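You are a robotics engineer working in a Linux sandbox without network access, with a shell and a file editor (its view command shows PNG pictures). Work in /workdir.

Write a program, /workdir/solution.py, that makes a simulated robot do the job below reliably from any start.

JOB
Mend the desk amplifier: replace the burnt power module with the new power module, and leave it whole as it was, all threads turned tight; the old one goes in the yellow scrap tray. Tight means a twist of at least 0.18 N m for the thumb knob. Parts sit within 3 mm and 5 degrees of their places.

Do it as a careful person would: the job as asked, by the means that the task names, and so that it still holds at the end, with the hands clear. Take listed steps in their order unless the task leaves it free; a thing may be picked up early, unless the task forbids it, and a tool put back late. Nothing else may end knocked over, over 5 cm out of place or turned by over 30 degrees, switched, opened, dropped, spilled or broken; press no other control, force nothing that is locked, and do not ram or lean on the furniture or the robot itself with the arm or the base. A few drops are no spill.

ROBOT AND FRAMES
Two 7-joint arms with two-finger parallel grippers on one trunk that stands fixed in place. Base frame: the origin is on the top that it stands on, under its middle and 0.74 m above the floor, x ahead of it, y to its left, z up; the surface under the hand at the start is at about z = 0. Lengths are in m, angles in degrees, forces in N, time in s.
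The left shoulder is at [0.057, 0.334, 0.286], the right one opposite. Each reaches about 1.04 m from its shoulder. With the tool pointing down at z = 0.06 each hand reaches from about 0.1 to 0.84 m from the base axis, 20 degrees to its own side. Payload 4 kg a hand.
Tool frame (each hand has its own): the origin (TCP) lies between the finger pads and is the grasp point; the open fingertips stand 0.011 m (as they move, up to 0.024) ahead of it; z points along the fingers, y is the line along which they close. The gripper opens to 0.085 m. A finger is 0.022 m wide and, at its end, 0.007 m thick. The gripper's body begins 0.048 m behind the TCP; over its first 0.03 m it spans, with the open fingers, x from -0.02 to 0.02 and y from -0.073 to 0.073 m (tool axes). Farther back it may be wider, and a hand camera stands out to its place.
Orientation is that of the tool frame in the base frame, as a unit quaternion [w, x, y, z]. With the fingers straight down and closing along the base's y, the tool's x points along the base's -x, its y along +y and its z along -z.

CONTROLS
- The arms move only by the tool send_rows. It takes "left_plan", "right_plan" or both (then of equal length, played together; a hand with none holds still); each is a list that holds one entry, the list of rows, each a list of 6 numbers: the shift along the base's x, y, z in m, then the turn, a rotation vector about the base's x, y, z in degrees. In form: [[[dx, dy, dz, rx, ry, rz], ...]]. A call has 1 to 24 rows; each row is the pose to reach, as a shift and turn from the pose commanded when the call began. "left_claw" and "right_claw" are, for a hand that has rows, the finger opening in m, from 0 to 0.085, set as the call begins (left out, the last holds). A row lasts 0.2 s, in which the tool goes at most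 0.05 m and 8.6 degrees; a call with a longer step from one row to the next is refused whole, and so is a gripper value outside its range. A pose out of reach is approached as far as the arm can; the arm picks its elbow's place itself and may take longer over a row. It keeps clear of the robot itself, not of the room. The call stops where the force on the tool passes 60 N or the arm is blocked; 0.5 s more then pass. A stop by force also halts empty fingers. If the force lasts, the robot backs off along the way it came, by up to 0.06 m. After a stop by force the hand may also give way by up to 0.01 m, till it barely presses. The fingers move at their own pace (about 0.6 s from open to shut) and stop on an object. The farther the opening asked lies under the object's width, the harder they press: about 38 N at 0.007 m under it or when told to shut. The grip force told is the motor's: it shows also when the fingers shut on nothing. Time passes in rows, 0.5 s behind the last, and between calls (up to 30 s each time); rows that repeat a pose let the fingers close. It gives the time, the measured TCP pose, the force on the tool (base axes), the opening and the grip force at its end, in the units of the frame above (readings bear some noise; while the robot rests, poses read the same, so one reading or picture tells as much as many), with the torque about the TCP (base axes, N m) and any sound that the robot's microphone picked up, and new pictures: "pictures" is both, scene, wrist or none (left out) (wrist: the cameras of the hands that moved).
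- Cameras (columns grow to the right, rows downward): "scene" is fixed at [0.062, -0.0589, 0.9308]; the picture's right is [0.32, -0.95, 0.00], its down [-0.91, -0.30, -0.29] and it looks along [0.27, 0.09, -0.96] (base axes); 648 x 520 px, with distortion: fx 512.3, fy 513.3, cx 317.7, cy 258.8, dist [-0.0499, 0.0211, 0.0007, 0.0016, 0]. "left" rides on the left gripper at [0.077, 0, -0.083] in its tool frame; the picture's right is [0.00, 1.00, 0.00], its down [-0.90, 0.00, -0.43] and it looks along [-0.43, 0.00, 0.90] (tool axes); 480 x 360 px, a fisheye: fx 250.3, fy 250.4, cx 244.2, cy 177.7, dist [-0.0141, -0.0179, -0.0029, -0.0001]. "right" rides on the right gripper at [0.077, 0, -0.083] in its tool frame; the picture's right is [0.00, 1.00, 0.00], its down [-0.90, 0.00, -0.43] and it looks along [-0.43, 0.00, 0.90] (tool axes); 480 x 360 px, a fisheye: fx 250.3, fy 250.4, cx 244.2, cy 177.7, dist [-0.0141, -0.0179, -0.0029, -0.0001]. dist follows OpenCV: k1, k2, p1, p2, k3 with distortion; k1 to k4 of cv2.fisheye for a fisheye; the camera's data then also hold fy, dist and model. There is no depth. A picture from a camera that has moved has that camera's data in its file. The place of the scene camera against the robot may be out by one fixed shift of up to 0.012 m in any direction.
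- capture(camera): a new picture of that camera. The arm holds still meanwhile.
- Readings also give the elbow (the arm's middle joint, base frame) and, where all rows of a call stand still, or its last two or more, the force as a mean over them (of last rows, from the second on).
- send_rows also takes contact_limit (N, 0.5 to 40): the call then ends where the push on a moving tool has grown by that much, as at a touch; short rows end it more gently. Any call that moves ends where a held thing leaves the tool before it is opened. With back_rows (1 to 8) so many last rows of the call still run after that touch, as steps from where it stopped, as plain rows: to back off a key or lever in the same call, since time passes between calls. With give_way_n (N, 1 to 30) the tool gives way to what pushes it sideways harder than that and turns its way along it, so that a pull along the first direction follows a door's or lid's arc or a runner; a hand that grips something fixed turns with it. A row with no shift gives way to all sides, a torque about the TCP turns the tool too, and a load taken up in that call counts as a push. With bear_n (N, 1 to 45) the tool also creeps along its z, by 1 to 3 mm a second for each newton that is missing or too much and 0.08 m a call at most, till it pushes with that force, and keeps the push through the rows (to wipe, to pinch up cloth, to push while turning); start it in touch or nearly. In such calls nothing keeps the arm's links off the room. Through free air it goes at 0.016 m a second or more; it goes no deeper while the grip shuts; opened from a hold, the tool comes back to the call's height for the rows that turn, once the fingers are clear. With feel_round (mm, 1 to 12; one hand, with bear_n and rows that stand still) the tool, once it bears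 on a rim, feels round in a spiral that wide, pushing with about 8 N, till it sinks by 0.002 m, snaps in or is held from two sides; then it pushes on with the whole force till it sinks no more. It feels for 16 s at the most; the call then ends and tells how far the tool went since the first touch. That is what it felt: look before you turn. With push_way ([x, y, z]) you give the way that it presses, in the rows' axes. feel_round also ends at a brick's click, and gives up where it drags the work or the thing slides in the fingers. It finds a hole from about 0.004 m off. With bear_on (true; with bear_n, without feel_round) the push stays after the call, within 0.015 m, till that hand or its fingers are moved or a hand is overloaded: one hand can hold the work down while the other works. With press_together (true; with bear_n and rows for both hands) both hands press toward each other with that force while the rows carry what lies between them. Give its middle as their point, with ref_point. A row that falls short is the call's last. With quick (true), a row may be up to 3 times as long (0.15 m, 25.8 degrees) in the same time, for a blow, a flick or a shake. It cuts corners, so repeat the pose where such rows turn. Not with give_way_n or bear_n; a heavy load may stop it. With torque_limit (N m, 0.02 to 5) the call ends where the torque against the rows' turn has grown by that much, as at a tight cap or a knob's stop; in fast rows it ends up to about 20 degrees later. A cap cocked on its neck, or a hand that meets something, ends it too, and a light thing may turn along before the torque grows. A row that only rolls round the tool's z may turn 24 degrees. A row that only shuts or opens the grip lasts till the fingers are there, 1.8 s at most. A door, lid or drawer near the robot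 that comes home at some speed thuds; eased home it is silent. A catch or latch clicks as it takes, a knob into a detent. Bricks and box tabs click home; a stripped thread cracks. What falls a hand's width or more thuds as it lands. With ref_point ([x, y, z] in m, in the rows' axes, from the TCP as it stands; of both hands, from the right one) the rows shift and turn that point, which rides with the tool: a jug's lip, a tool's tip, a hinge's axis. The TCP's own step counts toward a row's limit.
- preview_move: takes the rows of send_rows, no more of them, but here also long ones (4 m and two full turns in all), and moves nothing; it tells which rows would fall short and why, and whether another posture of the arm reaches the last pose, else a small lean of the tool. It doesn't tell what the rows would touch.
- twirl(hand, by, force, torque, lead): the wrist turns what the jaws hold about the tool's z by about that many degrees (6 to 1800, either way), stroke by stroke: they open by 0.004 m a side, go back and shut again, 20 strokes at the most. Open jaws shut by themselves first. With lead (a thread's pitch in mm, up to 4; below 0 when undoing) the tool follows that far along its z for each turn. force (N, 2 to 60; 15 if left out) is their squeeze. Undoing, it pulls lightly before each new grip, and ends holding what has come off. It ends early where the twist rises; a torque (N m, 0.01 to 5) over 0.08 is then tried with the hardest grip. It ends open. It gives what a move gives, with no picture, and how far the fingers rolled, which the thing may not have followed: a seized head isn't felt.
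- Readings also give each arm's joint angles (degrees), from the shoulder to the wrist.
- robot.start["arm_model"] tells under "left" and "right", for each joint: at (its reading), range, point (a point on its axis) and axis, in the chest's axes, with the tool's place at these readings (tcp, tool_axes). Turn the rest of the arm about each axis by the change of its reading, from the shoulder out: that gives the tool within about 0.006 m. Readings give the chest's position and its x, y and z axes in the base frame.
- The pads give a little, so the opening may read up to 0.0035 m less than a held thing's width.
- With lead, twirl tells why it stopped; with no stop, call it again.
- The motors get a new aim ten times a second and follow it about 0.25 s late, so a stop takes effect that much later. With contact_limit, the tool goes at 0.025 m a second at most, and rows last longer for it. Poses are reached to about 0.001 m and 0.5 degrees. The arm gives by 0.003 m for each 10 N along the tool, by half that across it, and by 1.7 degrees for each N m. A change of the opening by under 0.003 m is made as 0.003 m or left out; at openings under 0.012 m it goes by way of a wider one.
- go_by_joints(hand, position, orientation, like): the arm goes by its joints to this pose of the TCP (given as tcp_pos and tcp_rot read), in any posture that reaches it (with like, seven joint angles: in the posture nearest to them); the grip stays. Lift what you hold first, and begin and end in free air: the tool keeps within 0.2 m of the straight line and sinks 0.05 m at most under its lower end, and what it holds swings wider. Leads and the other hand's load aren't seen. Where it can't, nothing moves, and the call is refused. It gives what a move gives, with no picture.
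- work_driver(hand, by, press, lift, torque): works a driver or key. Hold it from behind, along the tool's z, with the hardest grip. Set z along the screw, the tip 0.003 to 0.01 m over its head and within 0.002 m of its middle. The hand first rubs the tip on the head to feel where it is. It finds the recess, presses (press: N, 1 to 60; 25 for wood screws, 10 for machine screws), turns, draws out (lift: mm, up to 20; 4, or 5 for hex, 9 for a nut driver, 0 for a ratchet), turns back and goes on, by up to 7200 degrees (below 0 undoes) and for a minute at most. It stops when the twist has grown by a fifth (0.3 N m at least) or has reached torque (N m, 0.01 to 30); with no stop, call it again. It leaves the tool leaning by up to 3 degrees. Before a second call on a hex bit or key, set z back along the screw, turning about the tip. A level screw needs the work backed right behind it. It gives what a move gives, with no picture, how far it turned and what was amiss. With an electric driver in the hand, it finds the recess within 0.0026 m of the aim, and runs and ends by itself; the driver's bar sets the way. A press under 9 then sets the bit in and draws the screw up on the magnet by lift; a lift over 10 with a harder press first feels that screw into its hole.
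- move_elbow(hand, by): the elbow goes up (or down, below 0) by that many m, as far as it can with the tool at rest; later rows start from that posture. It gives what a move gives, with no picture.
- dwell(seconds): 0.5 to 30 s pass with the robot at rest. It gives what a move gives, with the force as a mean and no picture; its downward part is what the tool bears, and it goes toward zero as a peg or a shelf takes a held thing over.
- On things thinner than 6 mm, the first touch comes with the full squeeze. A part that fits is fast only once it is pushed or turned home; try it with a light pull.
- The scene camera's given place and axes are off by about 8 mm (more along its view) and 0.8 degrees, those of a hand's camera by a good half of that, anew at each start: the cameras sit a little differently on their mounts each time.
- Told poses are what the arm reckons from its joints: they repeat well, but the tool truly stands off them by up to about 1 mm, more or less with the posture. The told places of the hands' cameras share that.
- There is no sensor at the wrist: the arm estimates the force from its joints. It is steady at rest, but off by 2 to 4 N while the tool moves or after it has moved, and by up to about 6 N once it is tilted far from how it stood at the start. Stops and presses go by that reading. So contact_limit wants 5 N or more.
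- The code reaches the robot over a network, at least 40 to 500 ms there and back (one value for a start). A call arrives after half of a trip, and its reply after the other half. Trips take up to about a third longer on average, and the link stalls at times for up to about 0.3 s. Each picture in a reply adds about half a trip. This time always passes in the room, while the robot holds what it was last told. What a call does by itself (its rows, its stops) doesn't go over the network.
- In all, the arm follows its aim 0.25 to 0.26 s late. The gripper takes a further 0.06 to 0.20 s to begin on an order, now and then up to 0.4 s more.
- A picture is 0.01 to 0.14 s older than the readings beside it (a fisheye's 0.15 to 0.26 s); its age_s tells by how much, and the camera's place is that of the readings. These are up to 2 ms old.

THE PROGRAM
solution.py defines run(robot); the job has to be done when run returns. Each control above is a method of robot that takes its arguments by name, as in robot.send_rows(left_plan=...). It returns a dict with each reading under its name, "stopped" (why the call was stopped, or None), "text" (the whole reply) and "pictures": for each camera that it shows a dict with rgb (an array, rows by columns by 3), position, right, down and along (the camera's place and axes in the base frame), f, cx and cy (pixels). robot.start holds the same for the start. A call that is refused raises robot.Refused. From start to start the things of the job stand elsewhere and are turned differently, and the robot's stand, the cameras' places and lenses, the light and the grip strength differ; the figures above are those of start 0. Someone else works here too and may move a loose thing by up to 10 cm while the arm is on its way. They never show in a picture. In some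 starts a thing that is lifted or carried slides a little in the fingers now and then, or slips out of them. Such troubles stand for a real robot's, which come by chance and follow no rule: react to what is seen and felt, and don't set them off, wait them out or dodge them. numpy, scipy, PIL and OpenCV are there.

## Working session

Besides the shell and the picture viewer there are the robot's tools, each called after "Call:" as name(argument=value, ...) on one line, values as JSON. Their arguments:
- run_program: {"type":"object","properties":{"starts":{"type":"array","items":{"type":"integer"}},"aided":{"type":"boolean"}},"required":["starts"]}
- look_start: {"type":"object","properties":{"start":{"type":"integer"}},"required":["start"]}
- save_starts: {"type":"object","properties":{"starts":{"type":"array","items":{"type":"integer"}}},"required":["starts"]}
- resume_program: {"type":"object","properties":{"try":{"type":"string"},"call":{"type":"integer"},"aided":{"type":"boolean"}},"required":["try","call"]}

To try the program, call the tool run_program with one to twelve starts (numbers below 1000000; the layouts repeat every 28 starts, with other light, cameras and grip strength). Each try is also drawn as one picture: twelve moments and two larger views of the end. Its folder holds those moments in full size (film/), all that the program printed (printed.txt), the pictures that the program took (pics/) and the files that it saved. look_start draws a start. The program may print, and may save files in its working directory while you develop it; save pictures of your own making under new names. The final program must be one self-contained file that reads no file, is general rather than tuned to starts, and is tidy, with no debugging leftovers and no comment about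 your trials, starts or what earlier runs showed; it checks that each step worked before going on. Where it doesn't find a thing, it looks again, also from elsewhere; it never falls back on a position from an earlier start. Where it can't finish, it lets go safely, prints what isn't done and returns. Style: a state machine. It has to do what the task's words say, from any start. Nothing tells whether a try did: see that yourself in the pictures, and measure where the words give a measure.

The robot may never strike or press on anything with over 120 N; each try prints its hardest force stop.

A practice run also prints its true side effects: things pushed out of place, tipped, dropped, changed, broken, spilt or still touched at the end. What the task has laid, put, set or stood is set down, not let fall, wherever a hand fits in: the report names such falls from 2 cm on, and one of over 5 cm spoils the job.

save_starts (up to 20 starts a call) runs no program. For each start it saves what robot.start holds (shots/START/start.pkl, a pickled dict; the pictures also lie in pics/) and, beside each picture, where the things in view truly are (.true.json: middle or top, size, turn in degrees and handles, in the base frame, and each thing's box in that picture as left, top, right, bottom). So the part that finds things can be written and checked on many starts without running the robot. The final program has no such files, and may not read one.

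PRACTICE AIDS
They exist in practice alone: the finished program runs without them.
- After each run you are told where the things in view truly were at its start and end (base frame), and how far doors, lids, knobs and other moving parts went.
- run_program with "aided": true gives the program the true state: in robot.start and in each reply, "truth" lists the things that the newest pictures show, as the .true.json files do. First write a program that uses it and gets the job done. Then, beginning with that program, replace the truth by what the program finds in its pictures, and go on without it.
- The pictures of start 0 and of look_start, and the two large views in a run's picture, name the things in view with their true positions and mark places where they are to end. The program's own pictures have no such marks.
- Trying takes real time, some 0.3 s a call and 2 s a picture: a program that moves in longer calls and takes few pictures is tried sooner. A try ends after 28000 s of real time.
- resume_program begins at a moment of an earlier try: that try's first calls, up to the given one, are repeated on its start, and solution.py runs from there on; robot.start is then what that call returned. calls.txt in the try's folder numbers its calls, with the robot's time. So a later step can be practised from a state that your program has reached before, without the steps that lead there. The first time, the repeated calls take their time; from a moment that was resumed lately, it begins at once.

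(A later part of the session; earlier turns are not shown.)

```bash
cd /workdir; ls; ls dev dev/src tmp | head -100; wc -l dev/src/*.py; cat dev/build.sh
```

```text
dev
pics
runs
shots
solution.py
start0
tmp
tools_montage.py
dev:
build.sh
cam0.py
contacts.sh
e1.py
e2.py
fall.py
kin0.py
lib0.py
mock.py
mont.py
moved.py
recorder.py
slides.py
src
sub.py
t1.py
t2.py
t_plan.py
vis.py

dev/src:
00_head.py
10_arm.py
20_view.py
22_things.py
24_find.py
26_fallen.py
30_body.py
40_bench.py
50_job.py

tmp:
a.py
b.py
bench1.py
bench2.py
c1.py
c2.py
c3.py
c4.py
c5.py
cases.pkl
d1.py
d2.py
d3.py
d4.py
drop.py
f1.py
f2.py
f3.py
f4.py
f5.py
f6.py
f7.py
g1.py
g2.py
g3.py
geo.py
h1.py
inj.py
k1.py
k2.py
k3.py
k4.py
leaf.png
m.png
m0.png
m1.png
m12.png
m18.png
m2.png
m24.png
m6.png
o1.py
o1.txt
o2.py
o2.txt
o3.py
o4.py
o5.py
o6.py
o7.py
r1.py
s1.py
sets.pkl
src_020
src_025
v1.py
v2.py
v3.py
v4.py
v5.py
w.png
x1.py
x2.py
  148 dev/src/00_head.py
  169 dev/src/10_arm.py
  218 dev/src/20_view.py
  226 dev/src/22_things.py
  146 dev/src/24_find.py
  125 dev/src/26_fallen.py
  294 dev/src/30_body.py
  370 dev/src/40_bench.py
  230 dev/src/50_job.py
 1926 total
#!/bin/bash
cd /workdir
if [ "$1" = final ]; then cat dev/src/*.py > solution.py; else cat dev/src/*.py dev/recorder.py $@ > solution.py; fi
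python3 -c "import ast,sys; ast.parse(open('/workdir/solution.py').read())" && wc -l solution.py
```

```bash
cd /workdir; cat dev/src/00_head.py dev/src/22_things.py dev/src/26_fallen.py
```

```text
"""Mend the desk amplifier: swap its burnt power module for the new one.

The job runs as a state machine (class Job): knob off, lid off, old module into
the tray, new module in, lid on, knob tight, hands clear.  Things are found with
the hand cameras, every move is checked against a model of the room, and every
step is verified before the next one begins.

Lengths are in metres and angles in degrees.  A pose is a 4 x 4 matrix in the
base frame; a thing's own frame stands upright under the middle of its foot.
"""
import math
from collections import Counter
from dataclasses import dataclass, field
from enum import Enum

import cv2
import numpy as np
from scipy.spatial.transform import Rotation

HANDS = ("left", "right")


class Trouble(Exception):
    """A step did not come out as it should."""


class Refusal(Trouble):
    """The robot would not carry out a call."""


class Blocked(Trouble):
    """An arm has no free way to where it should go."""


class Moved(Trouble):
    """A thing was found away from where the hand was heading."""


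class Missing(Trouble):
    """A thing was not found from any lookout."""


# ---------------------------------------------------------------- geometry

FACE_DOWN = np.diag([-1.0, 1.0, -1.0, 1.0])


def upright(x=0.0, y=0.0, z=0.0, yaw=0.0):
    c, s = math.cos(math.radians(yaw)), math.sin(math.radians(yaw))
    return np.array([[c, -s, 0, x], [s, c, 0, y], [0, 0, 1, z], [0, 0, 0, 1.0]])


def pointing_down(x=0.0, y=0.0, z=0.0, yaw=0.0):
    return upright(x, y, z, yaw) @ FACE_DOWN


def frame(position, axes):
    pose = np.eye(4)
    pose[:3, :3], pose[:3, 3] = axes, position
    return pose


def twist(step):
    """The pose for three shifts and a rotation vector."""
    return frame(step[:3], Rotation.from_rotvec(step[3:], degrees=True).as_matrix())


def raised(pose, height):
    return upright(z=height) @ pose


def inverse(pose):
    return frame(-pose[:3, :3].T @ pose[:3, 3], pose[:3, :3].T)


def placed(pose, points):
    return np.asarray(points) @ pose[:3, :3].T + pose[:3, 3]


def yaw_of(pose):
    return math.degrees(math.atan2(-pose[0, 1], pose[1, 1]))


def wrapped(angle, period=360.0):
    return (angle + period / 2) % period - period / 2


def apart(a, b):
    """Level distance between two poses."""
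    return float(np.hypot(*(a[:2, 3] - b[:2, 3])))


def turned_apart(a, b):
    return abs(wrapped(yaw_of(a) - yaw_of(b)))


def levelled(pose, height):
    return upright(*pose[:2, 3], height, yaw_of(pose))


def slid_to(pose, target):
    """The pose shifted and turned to the target as if on a level surface: its height and tilt stay."""
    return levelled(target, 0.0) @ inverse(levelled(pose, 0.0)) @ pose


def tilt_of(pose):
    return math.degrees(math.acos(np.clip(pose[2, 2], -1, 1)))


def lean_of(tool):
    return 180 - tilt_of(tool)


def best_first(choices):
    """Tuples, sorted by the merit that they begin with."""
    return sorted(choices, key=lambda choice: -choice[0])


def unit(vectors):
    return vectors / np.maximum(np.linalg.norm(vectors, axis=-1, keepdims=True), 1e-12)


class Solid:
    """An upright box or cylinder. Its extent along each axis is a range, or one number for both sides of zero."""

    def __init__(self, x, y, z, colour=None, rounded=False):
        self.low, self.high = np.transpose([(-span, span) if np.isscalar(span) else span for span in (x, y, z)])
        self.middle, self.half = (self.high + self.low) / 2, (self.high - self.low) / 2
        self.colour, self.rounded = colour, rounded
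        angles = np.linspace(0, math.tau, 16, endpoint=False)
        plan = np.column_stack([np.cos(angles), np.sin(angles)]) if rounded else [(1, 1), (1, -1), (-1, 1), (-1, -1)]
        self.corners = self.middle + self.half * [(*corner, side) for corner in plan for side in (-1, 1)]

    def distance(self, points, pose=np.eye(4)):
        """Signed distance of the points from the solid, which has that pose."""
        off = np.abs(placed(inverse(pose), points) - self.middle)
        if self.rounded:
            off[..., 0], off[..., 1] = np.hypot(off[..., 0], off[..., 1]), 0
        beyond = off - self.half
        return np.linalg.norm(np.maximum(beyond, 0), axis=-1) + np.minimum(beyond.max(axis=-1), 0)


def fingertip_lead(opening):
    """How far the fingertips stand ahead of the TCP."""
    return float(np.interp(opening, [0.015, 0.028, 0.05, 0.075, 0.085],
                           [0.0242, 0.0225, 0.020, 0.0136, 0.011]))


# ---------------------------------------------------------------- the things

MOST_LEAN = 62
ALONG_Y = np.array([0.0, 1.0, 0.0])
FINGER_CORNERS = (-0.011, 0, 0.0225), (0.011, 0, 0.0225)


@dataclass(eq=False)
class Colour:
    """How telling a colour is, and the ranges in which it is brighter, bluer and greener than the table, as logs."""
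    weight: float
    ranges: list


@dataclass(eq=False)
class Grip:
    """The tool's pose in a thing's own frame, and the finger opening before and in the hold."""
    pose: np.ndarray
    opening: float
    width: float
    merit: float = 0.0


@dataclass(eq=False)
class Thing:
    """What a thing looks like, how it is held, and where it is."""
    name: str
    size: tuple                 # of the box that the arms keep out of
    parts: list                 # the solids that it is made of, from the foot up
    tint: tuple                 # mix of log colours that is 0 on the table and 1 or more on the thing
    level: float                # height at which that colour shows
    outline: np.ndarray
    details: np.ndarray = field(default_factory=lambda: np.zeros((0, 11)))
    screens: list = ()          # the parts that can hide its own edges
    period: float = 180         # the least turn after which it looks the same; 0 if it is round
    grips: list = ()            # holds that serve for fitting it
    spare_grips: list = ()      # holds that only serve for shifting it
    rests: tuple = (0,)         # tilts about the fingers' closing line at which it may be let go on the table
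    sides: tuple = ()           # tilts about its own y at which it lies on a side
    most_tilt: float = 180      # how far it may be found tipped
    least_agreement: float = 0.28   # with the pictures, for a fallen thing to count as found
    hover: float = 0.095        # the height of its foot at which it is carried
    stand_off: float = 0.0      # how far a hand that holds it must draw back to see beneath it
    carrier: object = None      # the thing or hand that it moves with
    offset: np.ndarray = field(default_factory=upright)     # its pose on the carrier, or else in the base frame
    lost: bool = True

    @property
    def edges(self):
        return np.vstack([self.outline, self.details])

    @property
    def box(self):
        return Solid(self.size[0] / 2, self.size[1] / 2, (0, self.size[2]))

    @property
    def main_part(self):
        return max(self.parts, key=lambda part: part.colour.weight)

    @property
    def pose(self):
        return self.offset if self.carrier is None else self.carrier.pose @ self.offset

    @property
    def astray(self):
        """True if it lies loose, but not upright on the table."""
        return self.carrier is None and (tilt_of(self.pose) > 1 or self.pose[2, 3] > 0.001)

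    @property
    def base(self):
        return self.carrier if isinstance(self.carrier, Thing) else self

    def put(self, offset, carrier=None):
        self.offset, self.carrier, self.lost = offset, carrier, False

    def seen_at(self, pose):
        """Take over a measured pose, with the turn nearest to the former one among those that look alike.

        A round thing that lies tipped is instead taken with its y level, since fingers close along that.
        """
        turn = wrapped(yaw_of(self.pose) - yaw_of(pose))
        if self.period:
            turn = self.period * round(turn / self.period)
        elif tilt_of(pose) > 1:
            turn = math.degrees(math.atan2(pose[2, 1], pose[2, 0]))
        pose = pose @ upright(yaw=turn)
        self.lost = False
        self.base.put(pose if self.carrier is None else pose @ inverse(self.offset))

    def middle(self, pose):
        return placed(pose, (0, 0, self.size[2] / 2))

    def bottom(self, pose):
        """The height of its lowest point in that pose."""
        return min(placed(pose, part.corners)[:, 2].min() for part in self.parts)

    def above_table(self, pose):
        return raised(pose, max(0, -self.bottom(pose)))

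    def lying(self, tilt, axis=ALONG_Y):
        """Its pose with that tilt, on the table and with its middle above the origin."""
        pose = twist([0, 0, 0, *tilt * axis])
        return upright(*-self.middle(pose)[:2], -self.bottom(pose)) @ pose

    def lift(self, pose=None):
        """How far it has to rise from this pose, or from where it is, to be carried."""
        return self.hover - self.bottom(self.pose if pose is None else pose)

    def ways_to_rest(self, offset):
        """Merits and poses in which a hand that holds it with that offset can lay it on the table at the origin."""
        closing, ways = unit(offset[1, :3] * [1, 1, 0]), []
        for tilt, axis in [(tilt, closing) for tilt in self.rests] + [(tilt, ALONG_Y) for tilt in self.sides]:
            pose = self.lying(tilt, axis)
            tool = pose @ inverse(offset)
            fingers_level = abs(tool[2, 1]) < 0.35
            if lean_of(tool) < MOST_LEAN and fingers_level and placed(tool, FINGER_CORNERS)[:, 2].min() > -0.003:
                ways.append((-0.003 * abs(tilt) - 0.001 * lean_of(tool), pose))
        return best_first(ways)

    def footprint(self):
        """Points spread over its foot."""
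        x, y = (np.linspace(-side / 2, side / 2, 2 + int(side / 0.015)) for side in self.size[:2])
        return np.stack(np.meshgrid(x, y, [0.0]), axis=-1).reshape(-1, 3)

    def balls(self, pose):
        """Balls along the rim of its foot, and one in its top."""
        half = np.array(self.size[:2]) / 2 - 0.005
        rim = rectangle(*half, 0.005, BRIGHT, spacing=0.015)[:, :3]
        corners = np.array([(1, 1, 0), (1, -1, 0), (-1, 1, 0), (-1, -1, 0)]) * [*half, 0] + [0, 0, 0.005]
        centres = placed(pose, np.vstack([rim, corners]))
        top = *placed(pose, self.parts[-1].middle), self.parts[-1].half.min()
        return np.vstack([np.column_stack([centres, np.full(len(centres), 0.005)]), top])


ACROSS_X, ACROSS_Y, ACROSS_Z = [(0, 0, 90), (0, 0, -90)], [(0, 0, 0), (0, 0, 180)], [(90, 0, 0), (-90, 0, 0)]


def pinches(point, turns, width, leans=range(-180, 180, 15), merit=0.0):
    """Holds with the ends of the pads on either side of a point, the hand leaning every way about the closing line."""
    return [Grip(twist([*point, *turn]) @ FACE_DOWN @ twist([0, 0, 0, 0, lean, 0])
                 @ upright(x=aside, z=0.004 - fingertip_lead(width)), width + 0.014, width, merit - abs(aside))
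            for turn in turns for lean in leans for aside in (0, -0.007, 0.007)]


def walls(x, y, height):
    """Four walls, each pair of them filling that range on either side of the middle."""
    return [wall for side in (-1, 1) for wall in (Solid(sorted(side * np.array(x)), y[1], (0, height)),
                                                  Solid(x[1], sorted(side * np.array(y)), (0, height)))]


YELLOW = (0.0, 1.4, -1.4)
LID_SEAT = upright(z=0.042)
KNOB_SEAT = upright(z=0.068)
THREAD_START = upright(z=0.0735)
MODULE_SEAT = upright(x=0.040, z=0.007)
WINDINGS = np.array([(x, y, 0.03) for x in (-0.056, -0.048, -0.04) for y in (-0.016, 0.016)])
TRAY_FLOOR = 0.004

BLACK = Colour(1.0, [(-9, -0.42), (-0.15, 0.32), (-0.2, 0.1)])
BLUE = Colour(1.0, [(-9, 9), (0.24, 9), (-0.15, 0.1)])
RED = Colour(1.0, [(-9, 9), (-9, 0.1), (-9, -0.1)])
DARK = Colour(0.4, [(-9, -0.42), (-9, 9), (-0.2, 0.12)])
GREY = Colour(0.3, [(-9, 9), (0.05, 0.4), (-0.2, 0.12)])


def make_case():
    capacitors = [circle(0.0065, 0.0325, (-1.0, 0.0, 0.0), count=14, middle=(-0.004, y)) for y in (-0.034, 0.034)]
    parts = [Solid(0.072, 0.052, (0, 0.008)), Solid(0.004, 0.004, (0, 0.08), rounded=True),
             Solid((-0.066, -0.03), 0.024, (0, 0.04)), *walls((0.07, 0.072), (0.05, 0.064), 0.0493),
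             *(Solid((-0.011, 0.003), (y - 0.007, y + 0.007), (0, 0.0325), rounded=True) for y in (-0.034, 0.034))]
    return Thing("amplifier", (0.15, 0.135, 0.082), parts, (-1.6, 1.2, -0.3), 0.045,
                 rectangle(0.0718, 0.0518, 0.0493, (1.0, 0.0, 0.0)), np.vstack(capacitors))


def make_lid():
    vents = [straight((side * 0.038, y, 0.0101), (side * 0.064, y, 0.0101), DARK_BLUE, LINE, spacing=0.006)
             for side in (-1, 1) for y in np.linspace(-0.036, 0.036, 10)]
    ridge = Solid(0.026, 0.045, (0.0095, 0.026), BLUE)
    parts = [Solid(0.069, 0.049, (0, 0.0065), BLUE), Solid(0.075, 0.055, (0.0065, 0.0095), BLUE), ridge]
    return Thing("lid", (0.15, 0.11, 0.026), parts, (-2.3, -0.3, 1.7), 0.013,
                 rectangle(0.075, 0.055, 0.0095, (1.0, 0.0, -0.85), drop=0.003), np.vstack(vents), screens=[ridge],
                 grips=[Grip(pointing_down(z=0.0325, yaw=yaw), 0.075, 0.052) for yaw in (90, -90)],
                 spare_grips=pinches((0, 0, 0.018), ACROSS_X, 0.052, range(-30, 31, 15)),
                 most_tilt=60, hover=0.12, stand_off=0.055)


def make_knob():
    parts = [Solid(0.009, 0.009, (0, 0.0048), BLACK, True), Solid(0.0139, 0.0139, (0.0048, 0.014), BLACK, True)]
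    yaws = range(0, 360, 45)
    return Thing("thumb knob", (0.028, 0.028, 0.014), parts, (-0.2, -0.2, -0.2), 0.011,
                 circle(0.0139, 0.014, (-0.3, 0.8, 0.5), drop=0.0092, count=36), circle(0.003, 0.014, BRIGHT, count=14),
                 period=0, grips=[Grip(pointing_down(z=0.0245, yaw=yaw), 0.05, 0.0272) for yaw in yaws],
                 spare_grips=pinches((0, 0, 0.007), [(0, 0, yaw) for yaw in yaws], 0.0272),
                 rests=(*range(-45, 46, 15), -90, 90, 180), sides=(90,), least_agreement=0.38)


def make_module(name, board, soot=()):
    fins = [straight((x, -0.017, 0.035), (x, 0.009, 0.035), BRIGHT, LINE, spacing=0.004)
            for x in np.linspace(-0.0142, 0.0142, 7)]
    capacitors = [circle(0.0032, 0.021, np.negative(BRIGHT), count=10, middle=(x, 0.019)) for x in (-0.011, 0.011)]
    heat_sink = Solid(0.015, (-0.017, 0.009), (0.0106, 0.035), GREY)
    cans = [Solid((x - 0.004, x + 0.004), (0.015, 0.023), (0.0106, 0.021), DARK) for x in (-0.011, 0.011)]
    parts = [Solid((-0.0175, -0.0125), 0.018, (0, 0.009), DARK), Solid((0.0125, 0.0175), 0.0105, (0, 0.009), DARK),
             Solid(0.021, 0.027, (0.009, 0.0106), RED), *soot, *cans, heat_sink]
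    spare_grips = pinches((0, -0.004, 0.0275), ACROSS_Y, 0.0258) + pinches((0, -0.004, 0.0275), ACROSS_X, 0.030)
    for point, turns, width in (((0, 0, 0.01), ACROSS_Y, 0.054), ((0, 0, 0.01), ACROSS_X, 0.042),
                                *(((x, -0.004, 0.0175), ACROSS_Z, 0.035) for x in (-0.011, 0.011)),
                                *(((x, -0.025, 0.0098), ACROSS_Z, 0.0016) for x in (-0.014, 0.014))):
        spare_grips += pinches(point, turns, width, merit=-0.05)
    return Thing(name, (0.042, 0.054, 0.035), parts, (4.0, -5.0, 1.0), 0.011,
                 rectangle(0.021, 0.027, 0.01, board, drop=0.0007), np.vstack(fins + capacitors), screens=[heat_sink],
                 period=360, grips=[Grip(pointing_down(y=-0.004, z=0.046, yaw=yaw), 0.046, 0.0258) for yaw in (0, 180)],
                 spare_grips=spare_grips, rests=(*range(-30, 31, 15), 180), sides=(-103, 103))


def make_burnt_module():
    soot = Solid((-0.019, 0.011), (-0.003, 0.027), (0.0105, 0.0106), DARK, True)
    return make_module("burnt module", NOT_DARK_RED, [soot])


def make_tray():
    parts = [Solid(0.06, 0.05, (0, TRAY_FLOOR)), *walls((0.057, 0.06), (0.047, 0.05), 0.024)]
    return Thing("scrap tray", (0.12, 0.10, 0.04), parts, YELLOW, 0.02,
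                 rectangle(0.0597, 0.0497, 0.024, (-0.3, -0.5, 1.0), drop=0.0045))


# ---------------------------------------------------------------- finding what has fallen

SHADES = np.array([(1 / 3, 1 / 3, 1 / 3), (-1, 0, 1), (-0.5, 1, -0.5)])
SHADE_BLUR = np.array([0.2, 0.06, 0.06])
DEEPEST_SHADOW = -0.75
ANY_WAY, ALONG_TABLE = np.ones(6), np.array([1, 1, 0, 0, 0, 1])


def likeness(view, grid, height, colour, room):
    """How well the cells have that colour at that height, from its weight down to minus that.

    It is 0 where a cell is out of view or hidden, or where another thing or the background accounts for the colour.
    """
    logs, seen = grid.project(view, height)
    shades = (logs - table_colour(view)) @ SHADES.T
    light = cv2.morphologyEx(shades[..., 0], cv2.MORPH_CLOSE, np.ones([1 + 2 * int(0.018 / grid.cell)] * 2))
    shades[..., 0] -= np.maximum(light, DEEPEST_SHADOW)
    low, high = np.transpose(colour.ranges)
    within = np.clip((np.minimum(shades - low, high - shades) / SHADE_BLUR).min(axis=2), -1, 1)
    eye, points = view.camera[:3, 3], grid.points + [0, 0, height]
    has, lacks = seen & (within > 0), seen & (within < 0)
    behind = eye + (points - eye) * eye[2] / (eye[2] - height)
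    has &= GROUND.read(room.open_ground, behind) > -0.003
    for other in room.things:
        alike = [part for part in other.parts if part.colour is colour]
        has[has] = ~hidden_by(eye, behind[has], other.pose, alike, 0.003)
        if grid is not GROUND:
            lacks[lacks] = ~hidden_by(eye, points[lacks], other.pose, other.parts)
    return np.float32(colour.weight * within * (has | lacks))


def likely_spots(thing, views, room, count=3):
    """Places at any height where the views agree that the thing's main colour stands out."""
    heights, width = np.arange(0.01, 0.09, 0.012), 0.33 * thing.size[0] / GROUND.cell
    scores = []
    for height in heights:
        maps = np.maximum([likeness(view, GROUND, height, thing.main_part.colour, room) for view in views], 0)
        agreed = np.median(maps, axis=0) + maps.min(axis=0)
        scores.append(cv2.GaussianBlur(agreed, (0, 0), width) - cv2.GaussianBlur(agreed, (0, 0), 2 * width))
    scores = np.where(room.off_table(GROUND), 0, scores)
    for _ in range(count):
        level, *cell = np.unravel_index(scores.argmax(), scores.shape)
        if scores.max() > 0.01:
            yield GROUND.points[tuple(cell)] + [0, 0, heights[level]]
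        scores[:, np.linalg.norm(GROUND.points - GROUND.points[tuple(cell)], axis=2) < 0.8 * thing.size[0]] = 0


class Overlay:
    """Finds a thing's pose near a spot by painting its parts into the views until they agree best."""

    def __init__(self, thing, views, spot, room):
        self.thing, self.spot, self.room = thing, spot, room
        self.grid = Grid(spot[:2], [0.8 * thing.size[0] + 0.02] * 2, 0.0005 + 0.01 * thing.size[0])
        self.eyes = np.array([view.camera[:3, 3] for view in views])
        self.maps = [[likeness(view, self.grid, spot[2], part.colour, room) for part in thing.parts] for view in views]
        self.chance = np.random.default_rng(0)

    def painted(self, pose):
        """For each view, the number of the part that shows in each cell, counted from 1."""
        hulls = []
        for part in self.thing.parts:
            rays = placed(pose, part.corners) - self.eyes[:, None]
            points = self.eyes[:, None] + rays * (self.spot[2] - self.eyes[:, None, 2:]) / rays[..., 2:]
            hulls.append(np.int32(16 * (points - self.grid.points[0, 0])[..., 1::-1] / self.grid.cell))
        for number, height in enumerate(placed(inverse(pose), self.eyes)[:, 2]):
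            canvas = np.zeros(self.grid.points.shape[:2], np.uint8)
            for index in range(len(hulls))[::1 if height > 0.01 else -1]:
                cv2.fillConvexPoly(canvas, cv2.convexHull(hulls[index][number]), index + 1, shift=4)
            yield canvas

    def gain(self, pose):
        """The sum of the likenesses under the painted parts."""
        return sum(np.choose(canvas, [0, *maps]).sum() for canvas, maps in zip(self.painted(pose), self.maps))

    def agreement(self, pose):
        """The share of the greatest gain that this pose has, less the share of its surroundings in the main colour."""
        weights = np.array([0, *(part.colour.weight for part in self.thing.parts)])
        most, around = 1e-9, []
        for canvas, maps in zip(self.painted(pose), self.maps):
            main = maps[self.thing.parts.index(self.thing.main_part)]
            most += weights[canvas].sum()
            around.append(main[(cv2.dilate(canvas, np.ones((13, 13))) > 0) & (canvas == 0)])
        return self.gain(pose) / most - np.mean(np.concatenate([[0], *around]) > 0)

    def improved(self, poses, freedom):
        """Better the poses by random steps, ever smaller ones on ever fewer; gives the best gain and its pose."""
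        rated = [(self.gain(pose), pose) for pose in poses if tilt_of(pose) <= self.thing.most_tilt]
        full_step = freedom * np.repeat([0.004 + 0.05 * self.thing.size[0], 14], 3)
        for keep, steps, scale in ((60, 30, 1.0), (16, 70, 0.5), (5, 120, 0.25), (2, 200, 0.1)):
            rated = best_first(rated)[:keep]
            for number in list(range(len(rated))) * steps:
                pose = rated[number][1]
                step = scale * full_step * self.chance.normal(size=6) * (self.chance.random(6) < 0.5)
                pivot = upright(*self.thing.middle(pose))
                trial = self.thing.above_table(pivot @ twist(step) @ inverse(pivot) @ pose)
                if tilt_of(trial) <= self.thing.most_tilt:
                    rated[number] = best_first([rated[number], (self.gain(trial), trial)])[0]
        return best_first(rated)[0]

    def best_pose(self):
        """The pose that agrees best, or one at rest on the bare table that does nearly as well."""
        thing, to_middle = self.thing, upright(z=-self.thing.size[2] / 2)
        turns = self.chance.normal(size=(2400, 4))
        turns[::4, :2] *= 0.05
        guesses = [frame(self.chance.normal(self.spot, 0.006), axes) @ to_middle
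                   for axes in Rotation.from_quat(turns).as_matrix()]
        gain, pose = self.improved(map(thing.above_table, guesses), ANY_WAY)
        x, y, _ = thing.middle(pose)
        if all(other.box.distance((x, y, 0.003), other.pose) > 0 for other in self.room.things):
            guesses = [upright(x, y, 0, yaw_of(pose) + turn) @ thing.lying(tilt)
                       for turn in range(0, 360, 90) for tilt in (0, 180, *thing.sides)]
            resting_gain, resting = self.improved(guesses, ALONG_TABLE)
            pose = resting if resting_gain > 0.88 * gain else pose
        return pose


def find_fallen(thing, views, spots, room):
    """Poses for a thing that lies anyhow near these spots, the best first; far from its last place, fewer count."""
    rated = []
    for pose in (Overlay(thing, views, spot, room).best_pose() for spot in spots):
        agreement = Overlay(thing, views, thing.middle(pose), room).agreement(pose)
        rated.append((agreement / (1 + min(apart(pose, thing.pose), 0.25)), pose))
    return [pose for merit, pose in best_first(rated) if merit > thing.least_agreement]
```

```bash
cd /workdir; cat dev/src/10_arm.py dev/src/20_view.py
```

```text
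# ---------------------------------------------------------------- arms and room

class Arm:
    """Kinematics of one arm, for many postures at a time."""

    def __init__(self, start, hand):
        model = start["arm_model"][hand]
        chest = frame(start["chest position"], np.array(start["chest axes"]).T)
        self.rest = np.array(model["at"])
        self.low, self.high = np.array(model["range"]).T
        self.points = placed(chest, model["point"])
        self.axes = unit(np.array(model["axis"]) @ chest[:3, :3].T)
        tool_axes = Rotation.from_matrix(np.array(model["tool_axes"]).T).as_matrix()
        self.tool = chest @ frame(model["tcp"], tool_axes)
        joints, axes, tool = (part[0] for part in self.chain(np.zeros(7)))
        self.signs = np.sign(axes[np.arange(7), [2, 1, 2, 1, 2, 1, 2]])
        self.shoulder = np.array([*joints[0, :2], joints[1, 2]])
        self.upper, self.fore, self.wrist = np.diff([*joints[[1, 3, 5], 2], tool[2, 3]])
        self.upright_axes = tool[:3, :3]

    def chain(self, postures):
        """Joint places, joint axes and tool poses."""
        turns = np.radians(np.atleast_2d(postures) - self.rest)
        count = len(turns)
        turned, moved = np.tile(np.eye(3), (count, 1, 1)), np.zeros((count, 3))
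        joints, axes = np.empty((count, 7, 3)), np.empty((count, 7, 3))
        for i, (point, axis) in enumerate(zip(self.points, self.axes)):
            joints[:, i], axes[:, i] = turned @ point + moved, turned @ axis
            turned = turned @ Rotation.from_rotvec(turns[:, i, None] * axis).as_matrix()
            moved = joints[:, i] - turned @ point
        tools = np.tile(np.eye(4), (count, 1, 1))
        tools[:, :3, :3], tools[:, :3, 3] = turned, moved
        return joints, axes, tools @ self.tool

    def nearer(self, postures, goals):
        """One least-motion step toward the goal poses, and how far off they were."""
        joints, axes, tools = self.chain(postures)
        spin = goals[:, :3, :3] @ tools[:, :3, :3].transpose(0, 2, 1)
        error = np.hstack([goals[:, :3, 3] - tools[:, :3, 3], Rotation.from_matrix(spin).as_rotvec()])
        jacobian = np.concatenate([np.cross(axes, tools[:, None, :3, 3] - joints), axes], axis=2)
        step = error[:, None] @ np.linalg.pinv(jacobian, rcond=1e-3)
        return postures + np.degrees(step[:, 0]), np.linalg.norm(error, axis=1)

    def solve(self, goals, swivels):
        """Postures for tool poses with the elbow swung aside by the swivels; NaN where there is none."""
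        goals = np.broadcast_to(goals, (len(swivels), 4, 4))
        reach = goals[:, :3, 3] - self.wrist * goals[:, :3, 2] - self.shoulder
        span = np.clip(np.linalg.norm(reach, axis=1, keepdims=True), 0.2, self.upper + self.fore - 0.01)
        ahead = unit(reach)
        aside = unit(np.cross([0, 0, 1], ahead))
        swing = np.radians(swivels)[:, None]
        out = np.cos(swing) * np.cross(ahead, aside) + np.sin(swing) * aside
        along = (self.upper ** 2 - self.fore ** 2 + span ** 2) / (2 * span)
        elbow = along * ahead + np.sqrt(self.upper ** 2 - along ** 2) * out
        upper, fore = unit(elbow), unit(span * ahead - elbow)
        hinge = unit(np.cross(upper, fore))
        at_shoulder = np.stack([np.cross(hinge, upper), hinge, upper], axis=2)
        at_elbow = np.stack([np.cross(hinge, fore), hinge, fore], axis=2)
        at_wrist = at_elbow.transpose(0, 2, 1) @ goals[:, :3, :3] @ self.upright_axes.T
        bend = np.arccos(np.clip(np.sum(upper * fore, axis=1), -1, 1))
        postures = np.degrees(np.column_stack([self._roll_bend_roll(at_shoulder), bend,
                                               self._roll_bend_roll(at_wrist)])) * self.signs
        for _ in range(4):
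            postures, miss = self.nearer(postures, goals)
        postures = wrapped(postures)
        postures[(miss > 5e-4) | (self.slack(postures) < 0)] = np.nan
        return postures

    @staticmethod
    def _roll_bend_roll(axes):
        return np.column_stack([np.arctan2(axes[:, 1, 2], axes[:, 0, 2]),
                                np.arccos(np.clip(axes[:, 2, 2], -1, 1)),
                                np.arctan2(axes[:, 2, 1], -axes[:, 2, 0])])

    def slack(self, postures):
        """Degrees left to the nearest joint limit."""
        return np.minimum(postures - self.low, self.high - postures).min(axis=-1)

    def parked(self):
        """Leaning back with the hand held high, out of the other arm's way."""
        side = np.sign(self.shoulder[1])
        return np.array([-2.0 * side, -25, 0, 70, 0, 70, 0]) * self.signs

    def balls(self, postures, opening, load=None):
        """Centres and radii of balls that cover the arm; the first nine cover foot and upper arm."""
        joints, axes, tools = self.chain(postures)
        shoulder, elbow, wrist = joints[:, 1], joints[:, 3], joints[:, 5]
        links = [(np.broadcast_to([*self.shoulder[:2], z], elbow.shape), 0.047)
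                 for z in (0.05, 0.09, 0.13, 0.17, 0.22)]
        links += [(shoulder + t * (elbow - shoulder), r) for t, r in
                  ((0, 0.062), (0.2, 0.052), (0.4, 0.05), (0.6, 0.05), (0.8, 0.055), (1, 0.07))]
        links += [(elbow + t * (wrist - elbow), r) for t, r in
                  ((0.25, 0.055), (0.45, 0.047), (0.65, 0.042), (0.82, 0.045), (1, 0.055))]
        hand = self._hand_balls(opening)
        if load is not None:
            hand = np.vstack([hand, load])
        in_base = hand[:, :3] @ tools[:, :3, :3].transpose(0, 2, 1) + tools[:, None, :3, 3]
        centres = np.concatenate([np.stack([centre for centre, _ in links], axis=1), in_base], axis=1)
        return centres, np.concatenate([[radius for _, radius in links], hand[:, 3]])

    @staticmethod
    def _hand_balls(opening):
        half, tip = opening / 2, fingertip_lead(opening)
        balls = [(0, 0, z, 0.041) for z in (-0.25, -0.2, -0.16, -0.12)]
        balls += [(0.082, 0, -0.095, 0.022), (0.045, 0, -0.11, 0.022), (-0.04, 0, -0.11, 0.027)]
        for side in (-1, 1):
            balls += [(0.055, side * 0.025, -0.16, 0.025), (0, side * 0.02, -0.08, 0.03),
                      (0, side * 0.053, tip - 0.102, 0.018), (0, side * (half + 0.019), tip - 0.056, 0.015)]
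            for x in (-0.006, 0.006):
                balls += [(x, side * (half + 0.003), tip - 0.005, 0.005),
                          (x, side * (half + 0.006), tip - 0.027, 0.007)]
        return np.array(balls)


class Room:
    """What an arm must keep clear of: the stand, walls close beside it, the other arm and the things."""

    SIDE_WALL, BACK_WALL = 0.45, -0.35
    PLATE = Solid((-0.126, 0.07), 0.025, (0.088, 0.11))
    MAST = (((0, 0, 0), (0, 0, 0.05), 0.048),
            ((0, 0, 0.1), (-0.155, 0, 0.75), 0.027),
            ((-0.155, 0, 0.75), (-0.12, 0, 0.9), 0.06))
    CLUTTER_HEIGHT, CLUTTER_SLOPE = 0.27, 0.3

    def __init__(self, things, open_ground=None):
        self.things, self.open_ground = things, open_ground

    def around(self, thing):
        """The room without that thing, and without those that are lost."""
        return Room([other for other in self.things if other is not thing and not other.lost], self.open_ground)

    def standing(self, but=()):
        """The things whose own place on the table is known."""
        left_out = [thing.base for thing in but]
        return [thing for thing in self.things if thing.carrier is None and not thing.lost and thing not in left_out]

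    def off_table(self, grid):
        """The cells that lie well beyond the bare table."""
        if self.open_ground is None:
            return np.zeros(grid.points.shape[:2], bool)
        return GROUND.read(self.open_ground, grid.points) < -0.03

    def clearances(self, centres, radii, other_arm, touching=(), closely=False):
        """Per posture the gap to: left wall, right wall, stand and arms, table and things, unknown clutter.

        Each thing counts as one box unless it is to be touched; to go closely, all count in their true shapes.
        """
        far, size = centres[:, 9:], radii[9:]
        x, y, z = np.moveaxis(far, 2, 0)
        stand = [x - self.BACK_WALL, self.PLATE.distance(far)]
        for a, b, radius in self.MAST:
            way = np.subtract(b, a)
            share = np.clip((far - a) @ way / (way @ way), 0, 1)
            stand.append(np.linalg.norm(far - a - share[..., None] * way, axis=2) - radius)
        stand.append((np.linalg.norm(far[:, :, None] - other_arm[0], axis=3) - other_arm[1]).min(axis=2) - 0.008)
        own = (np.linalg.norm(far[:, :, None] - centres[:, None, :8], axis=3) - radii[:8]).min(axis=2)
        stand.append(own)
        if closely:
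            shapes = [part.distance(far, thing.pose) for thing in self.things if not thing.lost for part in thing.parts]
            things = np.add([z, *shapes], 0.005)
        else:
            things = [z + 0.01] + [thing.box.distance(far, thing.pose) for thing in self.standing(touching)]
        clutter = z - self.CLUTTER_HEIGHT
        if self.open_ground is not None:
            clutter = np.maximum(clutter, GROUND.read(self.open_ground, far) + self.CLUTTER_SLOPE * z)
        gaps = (self.SIDE_WALL - y, self.SIDE_WALL + y, np.min(stand, axis=0), np.min(things, axis=0), clutter)
        return np.stack([(gap - size).min(axis=1) for gap in gaps], axis=1)


# ---------------------------------------------------------------- seeing

def hidden_by(eye, points, pose, solids, margin=0.0):
    """Which points the solids, taken as boxes in the pose's frame, hide from the eye."""
    back = inverse(pose)
    start = placed(back, eye)
    ray = placed(back, points) - start
    ray[np.abs(ray) < 1e-9] = 1e-9
    hidden = np.zeros(len(ray), bool)
    for solid in solids:
        a, b = (solid.low - margin - start) / ray, (solid.high + margin - start) / ray
        enter, leave = np.minimum(a, b).max(axis=1), np.maximum(a, b).min(axis=1)
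        hidden |= (enter < leave) & (enter < 0.995) & (leave > 0)
    return hidden


class View:
    """A picture from a hand's fisheye camera."""

    def __init__(self, picture, hand):
        self.hand, self.tool = hand, hand.pose
        self.rgb = np.asarray(picture["rgb"], np.float32)
        self.focal = np.array([picture["f"], picture["fy"]])
        self.centre = np.array([picture["cx"], picture["cy"]])
        self.bend = picture["dist"]
        half, tip = hand.opening / 2, fingertip_lead(hand.opening)
        self.gripper = [Solid((-0.04, 0.028), 0.06, (-0.2, -0.048))]
        for side in (-1, 1):
            for x, inner, outer, front in ((0.014, -0.003, 0.011, 0.002), (0.02, -0.001, 0.02, -0.025),
                                           (0.022, -0.001, 0.075 - half, -0.04)):
                y = sorted((side * (half + inner), side * (half + outer)))
                self.gripper.append(Solid(x, y, (-0.08, tip + front)))
        self.load = hand.load
        self.load_pose = None if hand.load is None else hand.load.pose

    @property
    def camera(self):
        return self.tool @ self.hand.lens

    def pixels(self, points, camera=None):
        x, y, z = placed(inverse(self.camera if camera is None else camera), points).T
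        off_axis = np.maximum(np.hypot(x, y), 1e-9)
        angle = np.arctan2(off_axis, z)
        radius = angle * (1 + sum(k * angle ** (2 * n + 2) for n, k in enumerate(self.bend)))
        return self.centre + self.focal * np.column_stack([x, y]) * (radius / off_axis)[:, None]

    def shows(self, points, owner=None):
        """Which points are in the picture, and not behind the gripper or a load other than their owner."""
        camera, spots = self.camera, self.pixels(points)
        height, width = self.rgb.shape[:2]
        seen = np.all((spots > 4) & (spots < [width - 5, height - 5]), axis=1)
        seen &= unit(points - camera[:3, 3]) @ camera[:3, 2] > math.cos(math.radians(56))
        seen &= ~hidden_by(camera[:3, 3], points, self.tool, self.gripper)
        if self.load not in (None, owner):
            seen &= ~hidden_by(camera[:3, 3], points, self.load_pose, self.load.parts, 0.002)
        return seen

    def colours(self, spots):
        """Colours at a two-dimensional array of picture places."""
        return cv2.remap(self.rgb, spots.astype(np.float32), None, cv2.INTER_CUBIC, borderMode=cv2.BORDER_REPLICATE)


STEP, LINE = 0, 1
BRIGHT, DARK_BLUE = (0.7, 0.3, 0.0), (0.0, -0.4, -0.6)
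NOT_RED, NOT_DARK_RED = (-1.0, 0.8, 0.2), (-0.6, 1.0, 0.0)


def marks(points, outward, colour, kind=STEP, drop=0.0):
    """Rows that describe an edge: where it runs, and that this mix of colours rises outward or peaks on it.

    With a drop the edge is that of a wall so high: seen from outside, the wall's foot makes the outline.
    """
    points = np.asarray(points, float)
    rest = np.broadcast_to([*colour, kind, drop], (len(points), 5))
    return np.hstack([points, np.broadcast_to(outward, points.shape), rest])


def straight(a, b, colour, kind=STEP, drop=0.0, spacing=0.003):
    """An edge from a to b; outward is to its right, seen from above."""
    way = np.subtract(b, a)
    count = max(2, round(np.linalg.norm(way) / spacing))
    points = a + way * np.linspace(0.5 / count, 1 - 0.5 / count, count)[:, None]
    return marks(points, unit(np.cross(way, [0, 0, 1])), colour, kind, drop)


def rectangle(half_x, half_y, z, colour, kind=STEP, drop=0.0, spacing=0.003, middle=(0, 0)):
    corners = np.array([(1, -1, 0), (1, 1, 0), (-1, 1, 0), (-1, -1, 0)]) * [half_x, half_y, 0] + [*middle, z]
    ends = [(a + 0.002 * unit(b - a), b - 0.002 * unit(b - a)) for a, b in zip(corners, np.roll(corners, -1, 0))]
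    return np.vstack([straight(a, b, colour, kind, drop, spacing) for a, b in ends])


def circle(radius, z, colour, drop=0.0, count=24, middle=(0, 0)):
    angles = np.linspace(0, 2 * np.pi, count, endpoint=False)
    outward = np.column_stack([np.cos(angles), np.sin(angles), np.zeros(count)])
    return marks(radius * outward + [*middle, z], outward, colour, drop=drop)


@dataclass
class Match:
    """Edge points of a thing, and where a picture shows them."""
    view: View
    points: np.ndarray
    spots: np.ndarray
    normals: np.ndarray
    expected: int

    def misses(self, pose, camera=None):
        return np.sum((self.view.pixels(placed(pose, self.points), camera) - self.spots) * self.normals, axis=1)


def support_of(misses, matches):
    """The share of the edge points in view that lie where they should."""
    return np.sum(np.abs(misses) < 0.9) / max(sum(match.expected for match in matches), 12)


def match_edges(view, thing, edges, pose, reach):
    """Search the picture across each edge, up to reach pixels from where the pose puts it."""
    eye = view.camera[:3, 3]
    points, outward = edges[:, :3].copy(), edges[:, 3:6]
    facing = np.sum((placed(inverse(pose), eye) - points) * outward, axis=1) > 0
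    points[:, 2] -= edges[:, 10] * facing
    world = placed(pose, points)
    seen = view.shows(world, thing) & ~hidden_by(eye, world, pose, thing.screens)
    edges, points, outward, world = edges[seen], points[seen], outward[seen], world[seen]
    if not len(points):
        return Match(view, points, np.zeros((0, 2)), np.zeros((0, 2)), 0)
    spots = view.pixels(world)
    along = unit(view.pixels(placed(pose, points + 5e-4 * np.cross([0, 0, 1], outward))) - spots)
    normals = along[:, ::-1] * [1, -1]
    normals *= np.sign(np.sum((view.pixels(placed(pose, points + 5e-4 * outward)) - spots) * normals, axis=1))[:, None]
    taps = np.arange(-3.5, 3.6, 0.5)
    offsets = np.arange(-reach - 4, reach + 4.1, 0.5)
    across = spots[:, None] + offsets[:, None] * normals[:, None]
    colours = sum(view.colours(across + shift * along[:, None]) for shift in (-1.2, 0, 1.2)) / 3
    windows = np.lib.stride_tricks.sliding_window_view(np.einsum("nkc,nc->nk", colours, edges[:, 6:9]), len(taps), 1)
    bell = np.exp(-taps ** 2 / 2)
    step, line = taps * bell, (1 - taps ** 2) * bell
    line -= line.mean()
    kernels = np.array([2 * kernel / np.abs(kernel).sum() for kernel in (step, line)])
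    response = np.einsum("nkt,nt->nk", windows, kernels[edges[:, 9].astype(int)])
    offsets = offsets[len(taps) // 2 + 1:-(len(taps) // 2 + 1)]
    before, middle, after = response[:, :-2], response[:, 1:-1], response[:, 2:]
    peaks = np.where((middle > before) & (middle >= after), middle, 0) * np.exp(-(offsets / reach) ** 2)
    pick = np.arange(len(points)), peaks.argmax(axis=1)
    found = (peaks[pick] > 0) & (middle[pick] > 1.5 + 0.025 * colours.mean(axis=(1, 2)))
    curve = np.minimum(before[pick] - 2 * middle[pick] + after[pick], -1e-6)
    offset = offsets[pick[1]] + 0.25 * (before[pick] - after[pick]) / curve
    return Match(view, points[found], (spots + offset[:, None] * normals)[found], normals[found], len(points))


def solve_robustly(misses, spread, scale, guess=None):
    """Parameters that bring the misses (pixels) to zero; they are expected within spread of zero."""
    spread = np.asarray(spread, float)
    units = np.zeros(len(spread)) if guess is None else guess / spread
    now = misses(units * spread)
    slopes = np.column_stack([(misses((units + 1e-3 * row) * spread) - now) * 1e3 for row in np.eye(len(spread))])
    base = now - slopes @ units
    for width in scale * np.array([8, 4, 2, 1, 1, 1]):
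        weights = 1 / (1 + ((base + slopes @ units) / width) ** 2) ** 2
        weighted = slopes.T * weights
        units = np.linalg.solve(weighted @ slopes + np.eye(len(spread)), -weighted @ base)
    return units * spread


ON_GROUND = (0.03, 0.03, 5e-4, 1e-3, 1e-3, 30)
ROUGHLY_ON_GROUND = (0.03, 0.03, 0.008, 0.6, 0.6, 30)
WIDE, NARROW = (10, 5, 2.5, 1.5), (3, 2, 1.5)       # pixels to search, round after round


def fit_pose(views, thing, pose, spread, reaches, pivot=None, step=(0,) * 6):
    """Refine a thing's pose on its edges; gives the pose and the share of edges that bear it out.

    The spread tells how freely it may shift along and turn about the pivot's axes; the search begins a step away.
    """
    pivot = levelled(pose, pose[2, 3]) if pivot is None else pivot
    rest = inverse(pivot) @ pose

    def moved(by):
        return pivot @ twist(by) @ rest

    def misses(by):
        trial = moved(by)
        return np.concatenate([match.misses(trial) for match in matches])

    step = np.array(step, float)
    for reach in reaches:
        edges = thing.outline if reach > 3 else thing.edges
        matches = [match_edges(view, thing, edges, moved(step), reach) for view in views]
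        step = solve_robustly(misses, spread, 0.4 * reach, step)
    return moved(step), support_of(misses(step), matches)


def fit_lens(thing, stations):
    """How the camera truly sits on the hand, and the share of edges that bear it out.

    Each station is a rough pose of the thing, and views of it between which the hand only turned about its axis.
    """
    lens = stations[0][1][0].hand.lens
    spread = [0.006] * 3 + [0.6] * 3 + [0.02, 0.02, 5e-4, 0.2, 0.2, 10] * len(stations)
    numbers, matches = [], []
    for number, (pose, views) in enumerate(stations):
        for view in views:
            own = fit_pose([view], thing, pose, ROUGHLY_ON_GROUND, (14, 8, 4, 2.5))[0]
            numbers.append(number)
            matches.append(match_edges(view, thing, thing.edges, own, 1.5))

    def misses(values):
        trial = lens @ twist(values[:6])
        poses = [pose @ twist(step) for (pose, _), step in zip(stations, values[6:].reshape(-1, 6))]
        return np.concatenate([match.misses(poses[number], match.view.tool @ trial)
                               for number, match in zip(numbers, matches)])

    values = None
    for scale in (6, 1.5, 0.7):
        values = solve_robustly(misses, spread, scale, values)
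    return lens @ twist(values[:6]), support_of(misses(values), matches)
```

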